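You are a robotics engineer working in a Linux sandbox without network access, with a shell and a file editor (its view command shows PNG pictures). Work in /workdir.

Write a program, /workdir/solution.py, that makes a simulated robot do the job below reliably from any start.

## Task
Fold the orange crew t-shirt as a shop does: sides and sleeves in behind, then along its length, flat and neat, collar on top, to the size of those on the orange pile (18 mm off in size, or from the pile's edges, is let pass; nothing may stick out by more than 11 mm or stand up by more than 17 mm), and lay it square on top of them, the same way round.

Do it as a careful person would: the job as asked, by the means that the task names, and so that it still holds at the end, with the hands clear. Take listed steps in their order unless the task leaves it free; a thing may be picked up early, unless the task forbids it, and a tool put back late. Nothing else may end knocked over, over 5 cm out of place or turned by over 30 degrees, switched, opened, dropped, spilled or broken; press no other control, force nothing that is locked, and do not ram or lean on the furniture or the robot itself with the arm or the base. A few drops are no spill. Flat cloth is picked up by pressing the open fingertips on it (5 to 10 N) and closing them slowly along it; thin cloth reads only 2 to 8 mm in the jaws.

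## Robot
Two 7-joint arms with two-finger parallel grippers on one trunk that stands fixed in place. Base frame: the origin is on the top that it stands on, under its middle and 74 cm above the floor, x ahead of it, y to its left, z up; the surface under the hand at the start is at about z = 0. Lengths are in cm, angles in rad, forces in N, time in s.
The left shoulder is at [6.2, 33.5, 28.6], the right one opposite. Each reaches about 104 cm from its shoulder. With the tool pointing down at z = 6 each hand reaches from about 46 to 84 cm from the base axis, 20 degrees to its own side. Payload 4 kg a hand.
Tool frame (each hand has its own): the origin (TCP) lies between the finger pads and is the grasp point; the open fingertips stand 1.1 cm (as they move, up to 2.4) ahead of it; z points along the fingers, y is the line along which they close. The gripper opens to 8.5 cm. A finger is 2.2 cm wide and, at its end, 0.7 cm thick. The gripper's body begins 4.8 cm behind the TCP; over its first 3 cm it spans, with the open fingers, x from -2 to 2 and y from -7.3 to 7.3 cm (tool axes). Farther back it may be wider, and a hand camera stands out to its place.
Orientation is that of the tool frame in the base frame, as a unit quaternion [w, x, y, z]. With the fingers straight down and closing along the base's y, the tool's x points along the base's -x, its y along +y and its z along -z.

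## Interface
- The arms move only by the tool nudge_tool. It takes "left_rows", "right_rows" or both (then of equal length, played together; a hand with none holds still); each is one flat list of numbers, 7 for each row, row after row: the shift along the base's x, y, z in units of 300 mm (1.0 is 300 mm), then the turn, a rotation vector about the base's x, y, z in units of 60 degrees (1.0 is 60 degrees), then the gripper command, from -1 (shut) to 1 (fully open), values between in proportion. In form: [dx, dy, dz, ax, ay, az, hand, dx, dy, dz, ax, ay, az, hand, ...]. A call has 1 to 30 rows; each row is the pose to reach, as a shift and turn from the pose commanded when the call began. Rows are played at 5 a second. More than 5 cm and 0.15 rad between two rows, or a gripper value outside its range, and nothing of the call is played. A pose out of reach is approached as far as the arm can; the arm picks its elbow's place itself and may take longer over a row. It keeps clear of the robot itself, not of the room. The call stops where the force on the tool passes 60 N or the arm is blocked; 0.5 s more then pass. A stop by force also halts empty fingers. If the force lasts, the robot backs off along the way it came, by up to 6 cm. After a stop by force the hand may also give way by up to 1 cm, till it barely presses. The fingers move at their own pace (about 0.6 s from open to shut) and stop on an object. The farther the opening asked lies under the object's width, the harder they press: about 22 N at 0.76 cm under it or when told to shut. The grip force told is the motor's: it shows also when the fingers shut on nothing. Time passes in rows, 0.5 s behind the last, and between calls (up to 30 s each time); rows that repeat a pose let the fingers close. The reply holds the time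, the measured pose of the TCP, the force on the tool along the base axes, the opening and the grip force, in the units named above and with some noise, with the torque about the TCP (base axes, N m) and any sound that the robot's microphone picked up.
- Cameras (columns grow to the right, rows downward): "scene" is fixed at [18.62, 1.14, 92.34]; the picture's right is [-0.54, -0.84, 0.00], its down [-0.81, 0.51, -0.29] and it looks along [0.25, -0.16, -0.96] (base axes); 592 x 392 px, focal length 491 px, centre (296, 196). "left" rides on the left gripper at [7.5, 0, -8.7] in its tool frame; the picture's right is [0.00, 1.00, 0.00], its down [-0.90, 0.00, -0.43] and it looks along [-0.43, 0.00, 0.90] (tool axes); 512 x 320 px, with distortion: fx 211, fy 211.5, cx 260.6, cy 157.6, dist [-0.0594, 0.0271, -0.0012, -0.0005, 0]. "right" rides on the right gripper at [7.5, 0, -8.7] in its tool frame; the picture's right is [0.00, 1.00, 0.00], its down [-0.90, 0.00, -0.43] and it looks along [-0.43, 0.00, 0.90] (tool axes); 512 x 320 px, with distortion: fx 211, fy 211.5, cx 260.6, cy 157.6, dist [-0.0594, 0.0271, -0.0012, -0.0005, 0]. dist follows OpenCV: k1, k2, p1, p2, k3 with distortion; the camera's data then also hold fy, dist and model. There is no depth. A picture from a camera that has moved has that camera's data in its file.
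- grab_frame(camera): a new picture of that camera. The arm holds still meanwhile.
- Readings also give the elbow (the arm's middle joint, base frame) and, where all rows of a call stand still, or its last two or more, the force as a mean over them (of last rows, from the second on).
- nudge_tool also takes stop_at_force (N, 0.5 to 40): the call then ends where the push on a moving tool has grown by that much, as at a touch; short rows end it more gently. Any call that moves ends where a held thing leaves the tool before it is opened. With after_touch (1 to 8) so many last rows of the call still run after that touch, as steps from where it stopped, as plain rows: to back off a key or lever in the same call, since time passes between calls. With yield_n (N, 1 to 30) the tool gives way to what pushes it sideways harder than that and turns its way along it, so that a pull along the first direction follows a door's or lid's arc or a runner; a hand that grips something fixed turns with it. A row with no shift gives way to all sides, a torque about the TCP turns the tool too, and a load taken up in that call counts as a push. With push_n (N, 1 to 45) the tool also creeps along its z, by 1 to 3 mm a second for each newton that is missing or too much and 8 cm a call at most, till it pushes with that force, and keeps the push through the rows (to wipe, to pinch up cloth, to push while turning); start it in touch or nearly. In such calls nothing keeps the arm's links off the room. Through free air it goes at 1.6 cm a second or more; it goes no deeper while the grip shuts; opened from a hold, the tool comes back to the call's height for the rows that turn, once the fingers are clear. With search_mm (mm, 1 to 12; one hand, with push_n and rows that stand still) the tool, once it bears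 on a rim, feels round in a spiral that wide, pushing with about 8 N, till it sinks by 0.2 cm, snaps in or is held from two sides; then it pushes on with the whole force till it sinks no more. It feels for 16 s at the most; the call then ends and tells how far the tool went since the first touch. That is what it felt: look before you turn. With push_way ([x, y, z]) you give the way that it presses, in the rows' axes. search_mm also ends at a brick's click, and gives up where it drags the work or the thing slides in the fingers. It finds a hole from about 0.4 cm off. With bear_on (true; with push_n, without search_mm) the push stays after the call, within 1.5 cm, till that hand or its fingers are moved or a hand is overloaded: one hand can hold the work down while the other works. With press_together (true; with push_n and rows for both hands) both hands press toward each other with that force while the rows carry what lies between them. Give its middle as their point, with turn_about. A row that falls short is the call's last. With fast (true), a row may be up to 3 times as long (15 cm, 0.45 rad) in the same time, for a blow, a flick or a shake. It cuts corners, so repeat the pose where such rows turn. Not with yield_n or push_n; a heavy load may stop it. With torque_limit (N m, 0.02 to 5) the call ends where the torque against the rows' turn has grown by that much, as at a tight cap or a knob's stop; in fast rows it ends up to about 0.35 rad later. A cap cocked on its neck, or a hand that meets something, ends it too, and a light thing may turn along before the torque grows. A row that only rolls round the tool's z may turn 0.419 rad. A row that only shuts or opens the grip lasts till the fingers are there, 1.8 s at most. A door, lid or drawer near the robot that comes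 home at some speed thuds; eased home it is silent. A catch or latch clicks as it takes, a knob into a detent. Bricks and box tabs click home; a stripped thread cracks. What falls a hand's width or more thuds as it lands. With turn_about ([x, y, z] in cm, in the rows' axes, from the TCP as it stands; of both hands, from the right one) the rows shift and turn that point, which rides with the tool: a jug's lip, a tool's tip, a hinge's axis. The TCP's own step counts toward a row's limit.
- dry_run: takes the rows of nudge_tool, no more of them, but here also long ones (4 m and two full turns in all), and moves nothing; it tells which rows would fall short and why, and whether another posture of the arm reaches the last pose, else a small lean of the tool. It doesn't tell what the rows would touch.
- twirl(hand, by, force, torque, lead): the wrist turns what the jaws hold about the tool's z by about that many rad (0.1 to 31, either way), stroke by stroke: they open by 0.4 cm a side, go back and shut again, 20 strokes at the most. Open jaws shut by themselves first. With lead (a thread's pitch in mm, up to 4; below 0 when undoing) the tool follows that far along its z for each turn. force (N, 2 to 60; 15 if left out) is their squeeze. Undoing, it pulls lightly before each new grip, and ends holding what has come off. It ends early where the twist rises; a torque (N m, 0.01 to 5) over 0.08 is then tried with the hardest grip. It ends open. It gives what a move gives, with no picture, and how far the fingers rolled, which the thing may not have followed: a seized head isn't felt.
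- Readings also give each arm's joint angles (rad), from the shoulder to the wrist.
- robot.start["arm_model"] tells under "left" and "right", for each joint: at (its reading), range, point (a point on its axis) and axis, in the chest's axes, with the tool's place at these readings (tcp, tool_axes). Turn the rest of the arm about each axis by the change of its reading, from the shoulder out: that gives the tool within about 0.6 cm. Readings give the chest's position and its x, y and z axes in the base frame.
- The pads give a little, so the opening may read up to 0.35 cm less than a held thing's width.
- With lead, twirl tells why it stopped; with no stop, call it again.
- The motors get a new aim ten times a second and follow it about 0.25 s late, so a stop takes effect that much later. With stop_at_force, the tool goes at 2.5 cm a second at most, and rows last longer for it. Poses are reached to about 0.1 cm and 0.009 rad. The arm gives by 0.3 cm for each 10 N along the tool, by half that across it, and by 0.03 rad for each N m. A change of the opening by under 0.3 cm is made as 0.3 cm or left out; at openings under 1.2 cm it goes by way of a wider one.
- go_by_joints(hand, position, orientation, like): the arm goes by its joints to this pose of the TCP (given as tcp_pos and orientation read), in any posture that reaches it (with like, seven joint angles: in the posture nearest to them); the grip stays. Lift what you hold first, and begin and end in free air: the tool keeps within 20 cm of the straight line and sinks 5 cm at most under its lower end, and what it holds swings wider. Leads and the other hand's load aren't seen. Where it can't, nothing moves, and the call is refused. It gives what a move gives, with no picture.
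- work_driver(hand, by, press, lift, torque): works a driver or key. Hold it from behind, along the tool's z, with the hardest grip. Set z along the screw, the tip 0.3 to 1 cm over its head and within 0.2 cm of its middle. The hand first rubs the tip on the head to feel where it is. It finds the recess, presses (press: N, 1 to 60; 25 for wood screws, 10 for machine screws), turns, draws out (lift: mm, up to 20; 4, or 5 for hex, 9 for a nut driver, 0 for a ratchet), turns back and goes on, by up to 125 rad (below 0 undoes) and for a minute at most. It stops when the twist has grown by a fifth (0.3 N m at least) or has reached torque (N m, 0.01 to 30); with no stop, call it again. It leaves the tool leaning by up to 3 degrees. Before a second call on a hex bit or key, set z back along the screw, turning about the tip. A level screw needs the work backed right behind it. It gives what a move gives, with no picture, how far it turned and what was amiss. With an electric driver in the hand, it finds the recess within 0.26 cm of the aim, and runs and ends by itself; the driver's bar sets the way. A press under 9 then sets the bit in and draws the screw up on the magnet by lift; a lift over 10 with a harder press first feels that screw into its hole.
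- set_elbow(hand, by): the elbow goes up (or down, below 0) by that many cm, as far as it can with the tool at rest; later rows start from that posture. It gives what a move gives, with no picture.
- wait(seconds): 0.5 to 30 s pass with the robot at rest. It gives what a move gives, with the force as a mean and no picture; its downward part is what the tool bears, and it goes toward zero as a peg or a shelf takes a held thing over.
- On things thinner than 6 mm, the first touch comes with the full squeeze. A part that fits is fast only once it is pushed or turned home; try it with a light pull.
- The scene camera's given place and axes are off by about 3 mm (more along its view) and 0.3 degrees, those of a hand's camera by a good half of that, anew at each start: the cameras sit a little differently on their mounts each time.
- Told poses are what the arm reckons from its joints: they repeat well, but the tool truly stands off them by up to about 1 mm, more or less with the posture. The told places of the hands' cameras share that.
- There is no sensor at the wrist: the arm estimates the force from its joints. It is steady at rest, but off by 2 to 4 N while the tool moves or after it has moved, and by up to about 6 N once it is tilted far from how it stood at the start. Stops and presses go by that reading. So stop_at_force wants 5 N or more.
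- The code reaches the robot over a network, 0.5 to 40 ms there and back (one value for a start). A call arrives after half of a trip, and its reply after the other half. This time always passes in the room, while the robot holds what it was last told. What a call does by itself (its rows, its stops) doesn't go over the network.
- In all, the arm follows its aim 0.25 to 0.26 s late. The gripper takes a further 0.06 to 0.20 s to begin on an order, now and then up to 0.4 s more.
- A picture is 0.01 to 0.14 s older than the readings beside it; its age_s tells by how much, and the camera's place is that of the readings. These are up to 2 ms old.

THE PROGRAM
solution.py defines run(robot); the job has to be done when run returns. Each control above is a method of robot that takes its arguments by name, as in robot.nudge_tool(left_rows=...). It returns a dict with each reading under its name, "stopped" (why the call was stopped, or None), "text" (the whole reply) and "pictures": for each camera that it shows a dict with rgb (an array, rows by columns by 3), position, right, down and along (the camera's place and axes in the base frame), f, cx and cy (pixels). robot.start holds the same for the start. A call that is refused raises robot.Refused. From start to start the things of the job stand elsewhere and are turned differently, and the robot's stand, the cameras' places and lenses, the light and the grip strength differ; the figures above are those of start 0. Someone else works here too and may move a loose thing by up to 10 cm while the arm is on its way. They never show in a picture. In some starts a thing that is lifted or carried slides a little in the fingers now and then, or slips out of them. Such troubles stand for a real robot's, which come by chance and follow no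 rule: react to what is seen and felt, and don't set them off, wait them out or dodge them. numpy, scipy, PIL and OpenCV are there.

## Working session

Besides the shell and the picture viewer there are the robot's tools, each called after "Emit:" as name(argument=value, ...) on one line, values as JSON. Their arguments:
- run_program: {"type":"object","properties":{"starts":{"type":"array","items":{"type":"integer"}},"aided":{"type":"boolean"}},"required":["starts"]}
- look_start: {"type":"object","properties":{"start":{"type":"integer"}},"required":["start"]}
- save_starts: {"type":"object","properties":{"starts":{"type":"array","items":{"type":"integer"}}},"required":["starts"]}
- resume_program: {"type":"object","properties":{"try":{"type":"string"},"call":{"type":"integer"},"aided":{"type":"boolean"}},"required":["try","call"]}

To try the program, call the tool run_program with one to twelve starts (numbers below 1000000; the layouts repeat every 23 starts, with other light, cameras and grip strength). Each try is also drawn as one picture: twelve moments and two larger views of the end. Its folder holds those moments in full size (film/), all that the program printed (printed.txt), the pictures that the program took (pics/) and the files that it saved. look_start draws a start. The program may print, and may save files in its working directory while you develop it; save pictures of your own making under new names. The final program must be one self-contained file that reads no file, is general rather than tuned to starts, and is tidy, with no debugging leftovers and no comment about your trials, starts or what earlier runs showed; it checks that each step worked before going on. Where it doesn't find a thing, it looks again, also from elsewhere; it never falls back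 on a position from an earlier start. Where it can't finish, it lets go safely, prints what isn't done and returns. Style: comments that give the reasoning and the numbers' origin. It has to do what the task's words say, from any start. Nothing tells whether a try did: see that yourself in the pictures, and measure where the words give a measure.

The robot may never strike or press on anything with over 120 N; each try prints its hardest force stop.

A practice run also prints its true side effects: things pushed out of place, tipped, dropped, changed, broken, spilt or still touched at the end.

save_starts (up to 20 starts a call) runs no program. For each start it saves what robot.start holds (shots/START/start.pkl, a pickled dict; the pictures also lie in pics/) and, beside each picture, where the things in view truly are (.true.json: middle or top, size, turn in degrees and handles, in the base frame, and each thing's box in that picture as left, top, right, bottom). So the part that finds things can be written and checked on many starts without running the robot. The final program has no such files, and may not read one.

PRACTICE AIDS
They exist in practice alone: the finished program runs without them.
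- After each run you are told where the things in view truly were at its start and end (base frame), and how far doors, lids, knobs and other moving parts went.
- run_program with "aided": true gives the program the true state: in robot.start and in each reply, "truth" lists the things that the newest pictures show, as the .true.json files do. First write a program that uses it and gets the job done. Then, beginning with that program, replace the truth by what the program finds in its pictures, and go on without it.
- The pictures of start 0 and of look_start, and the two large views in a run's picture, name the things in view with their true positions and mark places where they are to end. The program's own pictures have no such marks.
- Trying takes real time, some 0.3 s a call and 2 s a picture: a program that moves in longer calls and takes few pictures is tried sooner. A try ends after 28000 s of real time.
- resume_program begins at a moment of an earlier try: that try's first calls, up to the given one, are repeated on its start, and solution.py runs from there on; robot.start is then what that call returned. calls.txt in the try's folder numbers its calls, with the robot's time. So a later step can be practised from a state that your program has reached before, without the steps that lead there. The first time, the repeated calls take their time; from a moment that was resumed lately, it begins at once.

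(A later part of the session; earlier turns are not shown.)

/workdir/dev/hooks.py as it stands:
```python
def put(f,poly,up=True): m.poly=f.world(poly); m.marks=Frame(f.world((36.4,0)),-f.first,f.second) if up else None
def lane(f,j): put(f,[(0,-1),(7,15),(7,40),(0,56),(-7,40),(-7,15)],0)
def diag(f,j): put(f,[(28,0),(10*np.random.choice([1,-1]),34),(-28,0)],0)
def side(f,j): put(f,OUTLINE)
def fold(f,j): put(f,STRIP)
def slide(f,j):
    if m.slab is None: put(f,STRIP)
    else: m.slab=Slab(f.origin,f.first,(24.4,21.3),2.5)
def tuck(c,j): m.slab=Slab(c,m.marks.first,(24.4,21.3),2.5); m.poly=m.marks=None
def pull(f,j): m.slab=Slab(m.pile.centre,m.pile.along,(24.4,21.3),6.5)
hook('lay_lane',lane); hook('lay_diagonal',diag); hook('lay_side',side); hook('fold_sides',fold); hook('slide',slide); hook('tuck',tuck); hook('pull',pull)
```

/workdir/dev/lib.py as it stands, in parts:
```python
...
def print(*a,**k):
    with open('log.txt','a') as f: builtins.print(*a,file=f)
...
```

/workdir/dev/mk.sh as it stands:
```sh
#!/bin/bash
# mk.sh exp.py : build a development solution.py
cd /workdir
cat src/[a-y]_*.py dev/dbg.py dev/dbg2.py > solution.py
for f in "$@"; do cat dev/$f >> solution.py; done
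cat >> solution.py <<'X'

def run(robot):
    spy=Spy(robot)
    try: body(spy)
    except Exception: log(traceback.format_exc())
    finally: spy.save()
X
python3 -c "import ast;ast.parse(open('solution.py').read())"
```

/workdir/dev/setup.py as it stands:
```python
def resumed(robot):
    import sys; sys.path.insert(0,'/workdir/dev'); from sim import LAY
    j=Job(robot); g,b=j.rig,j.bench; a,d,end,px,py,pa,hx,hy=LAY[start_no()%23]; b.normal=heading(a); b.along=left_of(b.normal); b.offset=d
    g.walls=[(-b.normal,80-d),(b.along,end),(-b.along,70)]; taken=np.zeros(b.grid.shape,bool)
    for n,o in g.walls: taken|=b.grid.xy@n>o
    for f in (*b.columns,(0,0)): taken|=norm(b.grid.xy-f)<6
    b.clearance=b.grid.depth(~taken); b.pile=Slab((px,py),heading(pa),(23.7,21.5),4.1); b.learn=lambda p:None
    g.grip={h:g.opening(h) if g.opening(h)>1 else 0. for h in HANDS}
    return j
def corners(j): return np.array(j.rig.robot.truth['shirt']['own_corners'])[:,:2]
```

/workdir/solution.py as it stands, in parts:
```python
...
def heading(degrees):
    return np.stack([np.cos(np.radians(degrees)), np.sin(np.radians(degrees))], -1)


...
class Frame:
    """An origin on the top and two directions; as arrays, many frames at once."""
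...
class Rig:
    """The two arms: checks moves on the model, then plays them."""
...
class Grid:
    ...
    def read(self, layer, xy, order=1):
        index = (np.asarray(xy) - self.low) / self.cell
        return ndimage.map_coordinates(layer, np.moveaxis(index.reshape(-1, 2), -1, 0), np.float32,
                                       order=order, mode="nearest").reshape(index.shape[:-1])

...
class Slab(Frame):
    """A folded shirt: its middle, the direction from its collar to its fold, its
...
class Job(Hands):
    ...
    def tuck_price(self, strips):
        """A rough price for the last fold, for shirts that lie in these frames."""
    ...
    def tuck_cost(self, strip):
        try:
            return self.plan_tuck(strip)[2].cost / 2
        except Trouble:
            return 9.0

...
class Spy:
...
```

```bash
cd /workdir; sed -e "s/NOTE //; s/('left', 'right')/LR/; s/('right', 'left')/RL/; s/ cpu.*//; s/\.0\b//g" /tmp/all.txt | awk '/^==/{printf "\n%s %s",$2,$3; n=0; next} {n++; if(n>2) printf "| %s ",substr($0,1,60)}'; echo; ps aux | grep sim.py | head -4; free -m
```

```text
0 101s| lay LR [54, 2] 130 40 48 1.36 1.23 0.88 | lay LR [36, -10] 90 180 -6 2.2 2.17 1.84 | STAY 6.367309371096468 6.206531089196668 | slide LR [-4, 0] -20 2.63 6.07 | STAY 2.5589417759109785 1.91016864938699 | slide LR [0, 0] 0 2.61 2.26 | tuck RL [32.7, -30.7] 70 1.3 
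1 20s| lay RL [48, -28] -130 -40 48 1.3 1.26 0.76 | lay RL [32, -30] -90 180 -1 2.05 1.8 0.96 | STAY 1.2833129834258057 0.7685474218933229 | tuck RL [40.8, -7.8] -90 1.03 
2 115s| lay LR [36, -4] 170 -100 48 2.82 1.85 0.75 | lay LR [40, 28] 80 -10 -6 1.79 1.21 0.57 | STAY 9.473360317540813 0.4733603175408124 | slide LR [16, -14] -30 0.72 9.17 | STAY 0.48800224499439804 0.3033057673317199 | tuck LR [32.2, -1.1] 50 0.37 
3 206s| lay LR [42, -24] 40 -50 48 3.73 2.61 1.59 | lay RL [32, -14] -60 30 -6 4.3 3.64 1.54 | STAY 14.217777837417094 5.217777837417094 | slide RL [10, -8] -30 1.45 13.92 | STAY 1.2619354925752324 0.8786483164686143 | tuck RL [35.3, -3.9] -90 0.77 
4 58s| lay LR [34, -2] 170 -100 48 4.09 3.3 1.46 | lay LR [12, 20] 180 90 42 4.28 3.43 1.85 | lay LR [24, 26] 60 150 50.69 3.56 2.79 1.45 | lay LR [52, -10] 50 -40 48 1.88 1.32 0.94 | lay LR [24, 26] 60 150 50.69 2.29 2.03 1.45 | lay LR [46, 18] 40 130 -6 5.64 5.36 5.01 | STAY 4.266550888755836 3.9505797867353802 | slide LR [0, 0] 10 2.61 3.97 | STAY 12.442191137493278 3.442191137493278 | slide LR [-2, 2] 0 2.68 12.14 | STAY 4.232436650571045 3.8952944498824307 | tuck LR [33, -2.9] 35 0.67 
5 22s| lay LR [62, 14] 70 -20 48 1.19 0.69 0.12 | lay LR [34, 26] 60 150 -6 0.61 0.46 0.39 | STAY 0.6564374748172292 0.3176114983406804 | tuck LR [30.5, 2.4] 60 0.68 
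6 85s| lay RL [44, -30] -130 -40 42 4.9 3.68 1.5 | lay LR [30, -18] 130 40 -6 4.54 4.01 3.12 | STAY 27.61036819613762 18.61036819613762 | slide LR [12, 8] -50 9.06 27.31 | STAY 7.121547752557516 6.789038357787873 | slide LR [0, 0] 0 7.19 6.82 | tuck RL [29.9, -38] 80 0.66 
7 95s| lay LR [34, -4] 170 -100 48 2.84 1.96 0.78 | lay LR [40, 28] 80 -10 -6 1.86 1.23 0.57 | STAY 9.473251006714825 0.47325100671482456 | slide LR [16, -12] -30 0.69 9.17 | STAY 0.476394268633715 0.3119160037349356 | tuck LR [32.2, 0.9] 50 0.33 
agent     7284  0.0  0.0   4320  2656 ?        S    09:55   0:00 grep sim.py
               total        used        free      shared  buff/cache   available
Mem:            3984         633        3249          13         329        3350
Swap:              0           0           0
```

```bash
kill -- -$(cat /tmp/bash_jobs.1000/55b9087abab3/pid); cd /workdir; grep -h WHY /tmp/mock_start2/log.txt | head -4 | cut -c1-300; cat > dev/t14.py <<'X'
import sys,os,time; sys.path.insert(0,'/workdir/dev'); from sim import *
os.makedirs('/tmp/mock_start14',exist_ok=True); os.chdir('/tmp/mock_start14')
ns={}; exec(compile(open('/workdir/solution.py').read(),'solution.py','exec'),ns); globals().update({k:v for k,v in ns.items() if k[0]!='_'})
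Rig.choose=ns['_choose']
m=Sim(ns,14); j=resumed(Spy(m)); j.bench.offset=200; j.bench.pile=Slab((150,150),(1,0),(20,20),4); j.rig.walls=[]
def row(t):
    out=[]
    for x in(26,34,42,50):
        r=''
        for y in(36,24,12,0,-12,-24):
            s=Frame(np.array([x,y])-24*heading(t),heading(t),heading(t+90)); p=float(j.tuck_price(s))
            r+=f' {p:3.1f}/{min(2*j.tuck_cost(s),9):3.1f}' if p<3 else '    -   '
        out.append(f'{t} x{x}'+r)
    return '\n'.join(out)
if __name__=='__main__':
    from multiprocessing import Pool
    with Pool(2) as p:
        for r in p.imap(row,[30,50,70,90,110,130]): print(r)
X
dev/mk.sh setup.py exp4.py; export OMP_NUM_THREADS=1; time python3 dev/t14.py
```

```text
WHY 0.0 left  | right 
WHY 0.0 left  | right 
WHY 0.0 left  | right 
WHY 0.0 left  | right Traceback (most recent call last):
  File "/workdir/dev/t14.py", line 5, in <module>
    m=Sim(ns,14); j=resumed(Spy(m)); j.bench.offset=200; j.bench.pile=Slab((150,150),(1,0),(20,20),4); j.rig.walls=[]
                                                                      ~~~~^^^^^^^^^^^^^^^^^^^^^^^^^^^
  File "solution.py", line 718, in __init__
    super().__init__(centre, along, left_of(along))
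                                    ~~~~~~~^^^^^^^
  File "solution.py", line 47, in left_of
    return np.stack([-v[..., 1], v[..., 0]], -1)
                      ~^^^^^^^^
TypeError: tuple indices must be integers or slices, not tuple

real	0m0.863s
user	0m0.641s
sys	0m0.144s
```

```bash
cd /workdir; ls; ls src dev; wc -l src/*.py; cat dev/mk.sh; ps aux | grep python | head
```

```text
dev
old
pics
runs
shots
solution.py
src
start0
dev:
__pycache__
cmp.py
data.py
dbg.py
dbg2.py
exp0.py
exp1.py
exp10.py
exp2.py
exp3.py
exp4.py
exp5.py
exp6.py
exp7.py
exp8.py
exp9.py
films.py
geo.py
hooks.py
kin.py
lay.py
lib.py
maps.py
mk.sh
mock.py
mockres.py
pk.py
plans.py
queue.txt
reach.py
res.sh
setup.py
sheet.py
sheet0.png
sheet1.png
sim.py
t1.py
t10.py
t11.py
t12.py
t13.py
t14.py
t2.py
t3.py
t4.py
t5.py
t6.py
t7.py
t8.py
t9.py
tops.py
tt.py
v.png
v2.png

src:
a_base.py
b_rig.py
c_see.py
d_bench.py
e_shirt.py
f_hands.py
g_job.py
  234 src/a_base.py
  313 src/b_rig.py
  161 src/c_see.py
  191 src/d_bench.py
  139 src/e_shirt.py
  434 src/f_hands.py
  241 src/g_job.py
 1713 total
#!/bin/bash
# mk.sh exp.py : build a development solution.py
cd /workdir
cat src/[a-y]_*.py dev/dbg.py dev/dbg2.py > solution.py
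for f in "$@"; do cat dev/$f >> solution.py; done
cat >> solution.py <<'X'

def run(robot):
    spy=Spy(robot)
    try: body(spy)
    except Exception: log(traceback.format_exc())
    finally: spy.save()
X
python3 -c "import ast;ast.parse(open('solution.py').read())"
agent     7340  0.0  0.0   4320  2628 ?        S    09:55   0:00 grep python
```

```bash
cd /workdir; cat src/a_base.py src/b_rig.py
```

```text
import itertools

import cv2
import numpy as np
from scipy import ndimage, optimize
from scipy.spatial.transform import Rotation

HANDS = ("left", "right")
OTHER = {"left": "right", "right": "left"}
UP = np.array([0.0, 0.0, 1.0])
OPEN = 8.5                      # the gripper's full opening


class Trouble(Exception):
    """A step did not work; the shirt is looked at anew."""


# ------------------------------------------------------------------ geometry

def unit(v):
    v = np.asarray(v, float)
    return v / np.maximum(np.linalg.norm(v, axis=-1, keepdims=True), 1e-9)


def norm(v):
    return np.linalg.norm(v, axis=-1)


def dot(a, b):
    return (a * b).sum(-1)


def at(xy, z=0.0):
    """The point over xy at the height z."""
    return np.array([xy[0], xy[1], z], float)


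def heading(degrees):
    return np.stack([np.cos(np.radians(degrees)), np.sin(np.radians(degrees))], -1)


def bearing(v):
    return np.degrees(np.arctan2(v[..., 1], v[..., 0]))


def left_of(v):
    return np.stack([-v[..., 1], v[..., 0]], -1)


def wrap(degrees):
    return (degrees + 180.0) % 360.0 - 180.0


def short(value, wanted):
    """By how much a value falls short of the one wanted."""
    return np.maximum(wanted - value, 0.0)


def turned(v, degrees):
    c, s = heading(degrees)
    return np.asarray(v, float) @ np.array([[c, s], [-s, c]])


class Frame:
    """An origin on the top and two directions; as arrays, many frames at once."""

    def __init__(self, origin, first, second):
        self.origin, self.first, self.second = (np.array(v, float) for v in (origin, first, second))

    def __getitem__(self, i):
        return Frame(self.origin[i], self.first[i], self.second[i])

    def way(self, uv):
        """Directions in the frame as directions on the top."""
        uv = np.asarray(uv, float)
        first, second = (v if uv.ndim == 1 else v[..., None, :] for v in (self.first, self.second))
        return uv[..., :1] * first + uv[..., 1:] * second

    def world(self, uv):
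        return self.way(uv) + (self.origin if np.ndim(uv) == 1 else self.origin[..., None, :])

    def local(self, xy):
        return np.stack([dot(xy - self.origin, v) for v in (self.first, self.second)], -1)

    def handedness(self):
        return np.sign(dot(left_of(self.first), self.second))


def spin(axis, degrees):
    return Rotation.from_rotvec(unit(axis) * np.radians(degrees)).as_matrix()


def turns(axis, angles):
    """Rotation matrices about one unit axis, for an array of angles in rad."""
    k = np.cross(np.eye(3), axis)
    a = np.asarray(angles, float)[..., None, None]
    return np.eye(3) + np.sin(a) * k + (1 - np.cos(a)) * (k @ k)


def turn_between(r0, r1):
    return Rotation.from_matrix(r1 @ np.swapaxes(r0, -1, -2)).as_rotvec()


def tool_down(closing, lean=(0.0, 0.0)):
    """The tool pointing down and closing along a level direction, then leaned:
    the fingers point toward `lean`, by as many degrees as that vector is long."""
    y = at(unit(closing))
    r = np.column_stack([np.cross(y, -UP), y, -UP])
    return spin(np.cross(at(lean), UP), norm(lean)) @ r if norm(lean) > 1e-6 else r


def fingertip(opening):
    """How far the fingertips stand ahead of the TCP. They swing on 5.7 cm links;
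    the arc is fitted to the given 1.1 cm (open) and 2.4 cm (shut)."""
    return 1.1 + 5.715 * (np.sqrt(1 - (opening / 11.43 - 0.103) ** 2) - 0.767)


def tips_at(point, r, opening):
    """The TCP that sets the fingertips (2.2 cm wide) down on a point."""
    return point - r[:, 2] * fingertip(opening) + UP * 1.1 * abs(r[2, 0])


# ---------------------------------------------------------------- kinematics

UPPER_ARM, FOREARM, WRIST_TO_TCP = 42.1, 31.45, 30.95      # from the arm model
CAMERA_PLACE = np.array([7.5, 0.0, -8.7])                   # in the tool frame
CAMERA_PITCH = 25.6             # degrees by which it looks in toward the fingers

# The hand as spheres in the tool frame (x, y, z, radius): fingers, knuckles,
# body, flange, hand camera, and the housing that stands out behind that.
HAND_SPHERES = np.array([
    [0, 1.6, 0.5, 1.6], [0, -1.6, 0.5, 1.6], [0, 3.8, -5.5, 3.0], [0, -3.8, -5.5, 3.0],
    [0, 0, -10.5, 4.3], [0, 0, -17, 4.5], [0, 0, -24, 4.5],
    [7.7, 0, -10, 2.8], [5.5, 2.3, -16.5, 3.0], [5.5, -2.3, -16.5, 3.0]])
ARM_RADII = np.array([5.2] * 4 + [5.2] * 4 + [5.8] + [4.6] * 3 + [5.2])
RADII = np.r_[ARM_RADII, HAND_SPHERES[:, 3]]
N_COLUMN, ELBOW = 4, 8          # the first spheres are the fixed column


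class Arm:
    """One arm's kinematics, for many postures at once (rows of seven angles)."""

    def __init__(self, start, hand):
        model = start["arm_model"][hand]
        chest = np.array(start["chest position"])
        self.reading = np.array(model["at"])
        self.low, self.high = np.array(model["range"]).T
        self.points = np.array(model["point"]) + chest
        self.axes = unit(model["axis"])
        self.tcp = np.array(model["tcp"]) + chest
        self.tool = Rotation.from_matrix(np.array(model["tool_axes"]).T).as_matrix()
        _, self.upright, points, axes = (v[0] for v in self.forward(np.zeros((1, 7))))
        self.shoulder = at(points[0], points[1, 2])
        # Upright, the joints' axes alternate between +-z and +-y.
        self.signs = np.sign(axes[:, 1] + axes[:, 2])

    def forward(self, q):
        """TCP, tool axes, and each joint's point and axis."""
        r, shift = np.tile(np.eye(3), (len(q), 1, 1)), np.zeros((len(q), 3))
        points, axes = [], []
        for i in range(7):
            points.append(r @ self.points[i] + shift)
            axes.append(r @ self.axes[i])
            r = r @ turns(self.axes[i], q[:, i] - self.reading[i])
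            shift = points[i] - r @ self.points[i]
        return r @ self.tcp + shift, r @ self.tool, np.stack(points, 1), np.stack(axes, 1)

    def follow(self, q, p, r, steps=2):
        """Least joint motion to a nearby pose: this is how the arm plays rows."""
        for _ in range(steps):
            tcp, tool, points, axes = self.forward(q)
            error = np.concatenate([(p - tcp) / 100, 0.3 * turn_between(tool, r)], 1)
            jac = np.concatenate([np.cross(axes, tcp[:, None] - points) / 100, 0.3 * axes], 2)
            damped = np.swapaxes(jac, 1, 2) @ jac + 1e-4 * np.eye(6)
            q = q + (jac @ np.linalg.solve(damped, error[..., None]))[..., 0]
            q = np.clip(q, self.low, self.high)
        return q

    def postures(self, p, r, swivel):
        """Elbow-up postures for poses, the elbow swung by `swivel` rad about the
        line from the shoulder to the wrist."""
        def zyz(m):
            return (np.arctan2(m[:, 1, 2], m[:, 0, 2]), np.arccos(np.clip(m[:, 2, 2], -1, 1)),
                    np.arctan2(m[:, 2, 1], -m[:, 2, 0]))

        y = np.array([0.0, 1.0, 0.0])
        line = p - WRIST_TO_TCP * r[:, :, 2] - self.shoulder
        d = np.clip(norm(line), 15.0, UPPER_ARM + FOREARM - 0.1)
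        elbow = np.arccos((d ** 2 - UPPER_ARM ** 2 - FOREARM ** 2) / (2 * UPPER_ARM * FOREARM))
        raised = np.arctan2(FOREARM * np.sin(elbow), UPPER_ARM + FOREARM * np.cos(elbow))
        pitch = np.arccos(unit(line)[:, 2]) - raised
        upper = (Rotation.from_rotvec(unit(line) * swivel[:, None]).as_matrix()
                 @ turns(UP, np.arctan2(line[:, 1], line[:, 0])) @ turns(y, pitch))
        a, b, c = zyz(upper)
        back = np.abs(c) > np.pi / 2            # the same posture with less twist
        first = np.c_[a + np.pi * back, np.where(back, -b, b), c + np.pi * back]
        wrist = zyz(np.swapaxes(upper @ turns(y, elbow), 1, 2) @ r @ self.upright.T)
        q = np.c_[first, elbow, np.column_stack(wrist)] * self.signs
        return self.follow((q + np.pi) % (2 * np.pi) - np.pi, p, r, 3)

    def spheres(self, q):
        """Centres of the spheres (see RADII) that stand for the arm and hand."""
        tcp, tool, points, _ = self.forward(q)
        shoulder, elbow, wrist = points[:, 1], points[:, 3], points[:, 5]
        arm = [self.shoulder * [1, 1, f] + 0 * tcp for f in (0.1, 0.4, 0.7, 1.0)]
        arm += [shoulder + (elbow - shoulder) * f for f in (0.2, 0.4, 0.6, 0.8, 1.0)]
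        arm += [elbow + (wrist - elbow) * f for f in (0.25, 0.5, 0.75, 1.0)]
        hand = tcp[:, None] + HAND_SPHERES[:, :3] @ np.swapaxes(tool, 1, 2)
        return np.concatenate([np.stack(arm, 1), hand], 1)

    def outward(self, xy):
        return unit(np.asarray(xy)[:2] - self.shoulder[:2])

    def easy_lean(self, p, wish=(0.0, 0.0), way=None, limit=90.0):
        """The lean of the tool (a vector as in tool_down) nearest to `wish` with which
        the arm is at ease at p: elbow neither stretched nor shut nor behind the
        shoulder, wrist not bent to its stop. It departs from `wish` by `limit`
        degrees at most, along `way` (else toward or away from the shoulder)."""
        change = np.arange(-limit, limit + 1, 2.0)
        leans = wish + change[:, None] * (self.outward(p) if way is None else way)
        size = np.radians(norm(leans))
        pointing = np.c_[unit(leans) * np.sin(size)[:, None], -np.cos(size)]
        line = p - WRIST_TO_TCP * pointing - self.shoulder
        d = norm(line)
        elbow = np.arccos(np.clip((d ** 2 - UPPER_ARM ** 2 - FOREARM ** 2)
                                  / (2 * UPPER_ARM * FOREARM), -1, 1))
        out = unit(line[:, :2])
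        pitch = np.arctan2((line[:, :2] * self.outward(p)).sum(1), line[:, 2]) - np.arctan2(
            FOREARM * np.sin(elbow), UPPER_ARM + FOREARM * np.cos(elbow))
        forearm = np.c_[out * np.sin(pitch + elbow)[:, None], np.cos(pitch + elbow)]
        wrist = np.arccos(np.clip((forearm * pointing).sum(1), -1, 1))
        cost = (np.radians(np.abs(change)) + short(70, d) + short(d, 31)
                + 20 * short(1.8, wrist) + 5 * short(pitch, 0))
        return leans[np.argmin(cost)]


# -------------------------------------------------------------------- motion

ROW_SHIFT, ROW_TURN = 4.8, 0.14     # just under a row's limits (5 cm, 0.15 rad)
SWIVELS = np.array([0.0, 0.3, -0.3, 0.6, -0.6, 0.9, -0.9])


class Plan:
    """For each hand that takes part: its poses, the posture to begin in, and a note
    on which of its ways was picked."""

    def __init__(self, cost, poses, postures, notes):
        self.cost, self.poses, self.postures, self.notes = cost, poses, postures, notes

    def leg(self, k):
        return {h: poses[k] for h, poses in self.poses.items()}


class Rig:
    """The two arms: checks moves on the model, then plays them."""

    def __init__(self, robot):
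        self.robot = robot
        self.reply = robot.start
        self.arms = {h: Arm(robot.start, h) for h in HANDS}
        self.walls = []             # (normal, offset): the room is where normal . xy < offset
        self.aim = {h: self.pose(h) for h in HANDS}
        self.grip = {h: OPEN for h in HANDS}

    # Readings

    def pose(self, hand):
        w, x, y, z = self.reply[hand + "_orientation"]
        return np.array(self.reply[hand + "_tcp_pos"]), Rotation.from_quat([x, y, z, w]).as_matrix()

    def joints(self, hand):
        return np.array([self.reply[hand + "_joint angles"]])

    def spheres(self, hand):
        return self.arms[hand].spheres(self.joints(hand))

    def force(self, hand):
        return np.array(self.reply[hand + "_wrist_force"])

    def opening(self, hand):
        return self.reply[hand + "_opening"]

    # Checking moves. Costs under 1 are comfort; from 1 on a move is not made.

    def strain(self, hand, q, spheres):
        """Cost of postures: joints near their stops, links near the walls, the top or
        the camera mast's foot, the hand near its own column."""
        arm = self.arms[hand]
        margin = np.minimum(q - arm.low, arm.high - q)
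        cost = (short(margin, 0.2) / 0.15).max(1) ** 2
        moving, radii = spheres[:, N_COLUMN:], RADII[N_COLUMN:]
        for normal, offset in self.walls:
            gap = offset - moving[..., :2] @ normal - radii
            cost += (short(gap.min(1), 8.0) / 5.0) ** 2
        gap = spheres[:, len(ARM_RADII) + 4:, 2] - HAND_SPHERES[4:, 3]      # all but the fingers
        cost += (short(gap.min(1), 4.5) / 2.5) ** 2
        # The mast's foot stands on the base axis: 6 cm in radius, 15 cm high.
        gap = norm(moving - np.clip(moving, [-20, 0, 0], [0, 0, 12])) - radii - 6.0
        cost += (short(gap.min(1), 4.0) / 3.0) ** 2
        hand_part = spheres[:, len(ARM_RADII):]
        gap = (norm(hand_part[:, :, None] - spheres[:, None, :N_COLUMN + 2])
               - HAND_SPHERES[:, 3, None] - RADII[:N_COLUMN + 2])
        cost += (short(gap.min((1, 2)), 5.0) / 3.0) ** 2
        return cost

    @staticmethod
    def crowding(a, b):
        """Cost of the two arms' nearness; they are to stay 2 cm apart."""
        gap = norm(a[:, :, None] - b[:, None]) - RADII[:, None] - RADII
        return (short(gap.min((1, 2)), 7.0) / 5.0) ** 2

    def trial(self, hand, ways, start=None):
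        """Play one hand's ways, each (price, poses, note), on the model, from every
        elbow place (or from the posture `start`). Returns the playable ones, best
        first, as (cost, way, first posture, spheres at each pose)."""
        if not ways:
            return []
        arm, swivels = self.arms[hand], SWIVELS if start is None else SWIVELS[:1]
        p, r = (np.repeat([[pose[i] for pose in way[1]] for way in ways], len(swivels), 0) for i in (0, 1))
        swivel = np.tile(swivels, len(ways))
        first = q = arm.postures(p[:, 0], r[:, 0], swivel) if start is None else np.repeat(start, len(p), 0)
        worst, track = np.zeros(len(p)), []
        for k in range(p.shape[1]):
            j = max(k - 1, 0)
            shift, turn = p[:, k] - p[:, j], turn_between(r[:, j], r[:, k])
            # Steps of 15 cm or 0.5 rad are short enough for the linear model.
            parts = int(max(norm(shift).max() / 15, norm(turn).max() / 0.5)) + 1
            for f in np.arange(1, parts + 1) / parts:
                goal = p[:, j] + shift * f
                q = arm.follow(q, goal, Rotation.from_rotvec(turn * f).as_matrix() @ r[:, j], 3)
                spheres = arm.spheres(q)
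                missed = short(0.3, norm(arm.forward(q)[0] - goal)) * 3
                worst = np.maximum(worst, self.strain(hand, q, spheres) + missed)
                if worst.min() >= 1:
                    return []
            track.append(spheres)
        cost = worst + 0.1 * swivel ** 2 + np.repeat([way[0] for way in ways], len(swivels))
        cost = np.where(worst < 1, cost + 0.02 * np.abs(first - self.joints(hand)).max(1), np.inf)
        rank = cost.reshape(len(ways), -1).argsort(1).argsort(1).ravel()    # of each way, the three best
        track = np.stack(track, 1)
        return [(cost[i], ways[i // len(swivels)], first[i], track[i])
                for i in np.argsort(cost) if worst[i] < 1 and rank[i] < 3]

    def rehearse(self, ways, breadth=24):
        """The best plan from ways for one hand or both, or None."""
        tried = {}
        for h in ways:
            tried[h] = self.trial(h, ways[h])[:breadth]
            if not tried[h]:
                return None
        best, least = None, np.inf
        for picks in itertools.product(*tried.values()):
            cost = sum(pick[0] for pick in picks)
            if cost < least and len(picks) == 2:
                near = self.crowding(picks[0][3], picks[1][3]).max()
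                cost += near if near < 1 else np.inf
            if cost < least:
                best, least = dict(zip(ways, picks)), cost
        if best is None:
            return None
        return Plan(least, {h: v[1][1] for h, v in best.items()}, {h: v[2] for h, v in best.items()},
                    {h: v[1][2] for h, v in best.items()})

    def choose(self, prices, build, traits=None, later=None, tries=150):
        """Rehearse candidates, the cheapest first; build(i) gives one's ways, later(i)
        the cost of what follows it. Those whose traits are like a tried one's are
        put back. Returns the index and the plan of the best."""
        found, order = None, np.array(prices, float)
        while tries > 0 and order.min() < (found[1].cost - 0.05 if found else 12.0):
            i = order.argmin()
            order[i], tries = np.inf, tries - 1
            if traits is not None:
                order += 0.15 * (norm(traits - traits[i]) < 1)
            plan = self.rehearse(build(i))
            if plan and (found is None or plan.cost + prices[i] < found[1].cost):
                plan.cost += prices[i] + (later(i) if later else 0.0)
                if found is None or plan.cost < found[1].cost:
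                    found = (i, plan)
                if plan.cost < prices[i] + 3:
                    tries = min(tries, 20)
        if found is None:
            raise Trouble("the arms do not reach")
        return found

    def reach(self, hand, xy, way=None, z=2.0, wish=0.0, limit=36.0):
        """A rough price for a hand at xy, z. Its wrist should be 31 to 69 cm from the
        shoulder; for that the tool may lean along `way` (else as it likes), best by
        `wish` degrees. The columns and the mast's foot want 18 cm."""
        shoulder = self.arms[hand].shoulder
        line = xy - shoulder[:2]
        ahead = norm(line) if way is None else dot(line, way)
        lean = np.linspace(-limit, limit, 13)
        back, up = WRIST_TO_TCP * heading(lean).T[::-1]
        d = np.sqrt(dot(line, line)[..., None] - 2 * ahead[..., None] * back + back ** 2 + (z + up - shoulder[2]) ** 2)
        price = (short(d, 31) / 4) ** 2 + (short(69, d) / 3.5) ** 2 + ((lean - wish) / 70) ** 2
        return (price.min(-1) + (short(norm(line), 18) / 6) ** 2 + (short(np.hypot(norm(xy), z), 19) / 6) ** 2
                + (short(norm(xy - self.arms[OTHER[hand]].shoulder[:2]), 18) / 4) ** 2)

    def tangle(self, places):
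        """A rough price for both hands at once: seen from above, the arms should stay
        20 cm apart and not cross."""
        gaps, crossed = [], True
        for hand, side in zip(HANDS, (1, -1)):
            own, other = (places[h] - self.arms[hand].shoulder[:2] for h in (hand, OTHER[hand]))
            gaps.append(norm(other - own * np.clip(dot(other, own) / dot(own, own), 0, 1)[..., None]))
            crossed = crossed & (side * dot(other, left_of(own)) > 0)
        return (short(np.minimum(*gaps) * np.where(crossed, -1, 1), 20) / 13) ** 2

    # Playing moves

    def play(self, *legs, **options):
        """Straight legs, one after the other. A leg maps a hand to (place, axes,
        opening), where None or nothing keeps a value; "step" shortens its rows and
        "rows" is their least number. Returns why the arms stopped early, or None."""
        hands = [h for h in HANDS if any(h in leg for leg in legs)]
        now = {h: (*self.aim[h], self.grip[h]) for h in hands}
        path = []
        for leg in legs:
            new = {h: tuple(old if value is None else value for value, old
                            in zip((*leg.get(h, ()), None, None, None), now[h])) for h in hands}
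            turn = {h: turn_between(now[h][1], new[h][1]) for h in hands}
            size = 3 if options.get("fast") else 1
            n = max(max(norm(new[h][0] - now[h][0]) / leg.get("step", ROW_SHIFT * size),
                        norm(turn[h]) / (ROW_TURN * size)) for h in hands)
            n = max(int(np.ceil(n)), leg.get("rows", 1))
            for f in np.arange(1, n + 1) / n:
                path.append({h: (now[h][0] + (new[h][0] - now[h][0]) * f,
                                 Rotation.from_rotvec(turn[h] * f).as_matrix() @ now[h][1],
                                 now[h][2] + (new[h][2] - now[h][2]) * f) for h in hands})
            now = new
        for i in range(0, len(path), 30):
            part = path[i:i + 30]
            rows = {h + "_rows": [float(v) for p, r, w in (row[h] for row in part) for v in (
                *((p - self.aim[h][0]) / 30), *(turn_between(self.aim[h][1], r) / (np.pi / 3)),
                np.clip(2 * w / OPEN - 1, -1, 1))] for h in hands}
            self.reply = self.robot.nudge_tool(**rows, **options)
            stopped = self.reply["stopped"]
            for h in hands:
                p, r, self.grip[h] = part[-1][h]
                self.aim[h] = (p, r)
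                if norm(self.pose(h)[0] - p) > 2.0 or norm(turn_between(self.pose(h)[1], r)) > 0.12:
                    stopped = stopped or "the pose was not reached"
            if stopped:
                self.aim = {h: self.pose(h) for h in HANDS}
                return stopped
        return None

    def withdraw(self, *legs):
        """Move hands that are meant to be empty: cloth leaving them is no fault."""
        for leg in legs:
            stopped = self.play(leg)
            if stopped and "left the tool" in stopped:
                stopped = self.play(leg)
            if stopped:
                raise Trouble(stopped)

    def move(self, *legs, **options):
        stopped = self.play(*legs, **options)
        if stopped:
            raise Trouble(stopped)

    def swing(self, hand, q):
        """Take an empty hand to a posture by its joints."""
        p, r = (v[0] for v in self.arms[hand].forward(q[None])[:2])
        x, y, z, w = Rotation.from_matrix(r).as_quat()
        try:
            self.reply = self.robot.go_by_joints(
                hand=hand, position=p.tolist(), orientation=[w, x, y, z], like=q.tolist())
        except self.robot.Refused as why:
            raise Trouble(str(why))
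        self.aim[hand] = (p, r)
        if self.reply["stopped"] or norm(self.pose(hand)[0] - p) > 1.5:
            self.aim[hand] = self.pose(hand)
            raise Trouble(self.reply["stopped"] or "the posture was not reached")

    def way_cost(self, hand, q0, q1, other):
        """Cost of the joints' straight way past the other arm's spheres."""
        q = q0 + (q1 - q0) * np.linspace(0, 1, 13)[1:, None]
        spheres = self.arms[hand].spheres(q)
        low = short((spheres[:, N_COLUMN:, 2] - RADII[N_COLUMN:]).min(1), 6.0) / 2
        return (self.strain(hand, q, spheres) + self.crowding(spheres, other) + low).max()

    def rests(self, hand):
        """Postures in which a hand is out of the way, on its own side."""
        arm = self.arms[hand]
        side = np.sign(arm.shoulder[1])
        poses = []
        for azimuth, height in itertools.product((0, 20, -15, 45, 70), (35, 50)):
            out = heading(side * azimuth)
            p = at(arm.shoulder[:2] + 42 * out, height)
            poses.append((p, tool_down(-left_of(out), arm.easy_lean(p))))
        p, r = (np.array(v) for v in zip(*poses))
        return arm.postures(p, r, np.zeros(len(p)))

    def take_up(self, postures):
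        """Bring the empty hands into postures, one after the other and if need be
        by way of a rest, so that neither meets the other."""
        now = {h: self.joints(h)[0] for h in HANDS}
        routes = [[(h, postures[h]) for h in order] for order in itertools.permutations(postures)]
        routes += [[(h, q)] + route for route in list(routes) for h in HANDS for q in self.rests(h)]

        def cost(route):
            q, total = dict(now), 0.05 * len(route)
            for h, goal in route:
                total += self.way_cost(h, q[h], goal, self.arms[OTHER[h]].spheres(q[OTHER[h]][None]))
                q[h] = goal
            return total

        direct = min(routes[:len(postures)], key=cost)
        for h, goal in direct if cost(direct) < 0.6 else min(routes, key=cost):
            if np.abs(goal - self.joints(h)[0]).max() > 0.01:
                self.swing(h, goal)

    def make_room(self, hand, q, poses):
        """A posture for the other hand that is clear of this one's coming poses."""
        arm, track = self.arms[hand], [q[None]]
        for (p0, r0), (p1, r1) in zip(poses, poses[1:]):
            for f in (0.25, 0.5, 0.75, 1.0):
                r = Rotation.from_rotvec(turn_between(r0, r1) * f).as_matrix() @ r0
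                track.append(arm.follow(track[-1], (p0 + (p1 - p0) * f)[None], r[None], 3))
        swept = arm.spheres(np.concatenate(track))
        other = OTHER[hand]
        options = np.concatenate([self.joints(other), self.rests(other)])
        spheres = self.arms[other].spheres(options)
        cost = [self.crowding(swept, s[None]).max() for s in spheres]
        cost = cost + self.strain(other, options, spheres) + 0.002 * np.arange(len(options))
        return options[np.argmin(cost)]

    def begin(self, plan):
        """Take up a plan's first poses; a hand without a part makes room."""
        postures = dict(plan.postures)
        if len(postures) == 1:
            (hand, poses), = plan.poses.items()
            postures[OTHER[hand]] = self.make_room(hand, postures[hand], poses)
        self.take_up(postures)

    def raise_elbows(self):
        """An elbow that is swung far out may be near a wall; straight up it is not."""
        for h, arm in self.arms.items():
            p, r = self.pose(h)
            top = arm.spheres(arm.postures(p[None], r[None], np.zeros(1)))[0, ELBOW, 2]
            if top - self.reply[h + "_elbow"][2] > 3:
                self.reply = self.robot.set_elbow(hand=h, by=float(top - self.reply[h + "_elbow"][2] - 1))

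    def picture(self, camera):
        pic = dict(self.robot.grab_frame(camera=camera)["pictures"][camera])
        return Picture(pic, camera, {h: self.spheres(h)[0] for h in HANDS})
```

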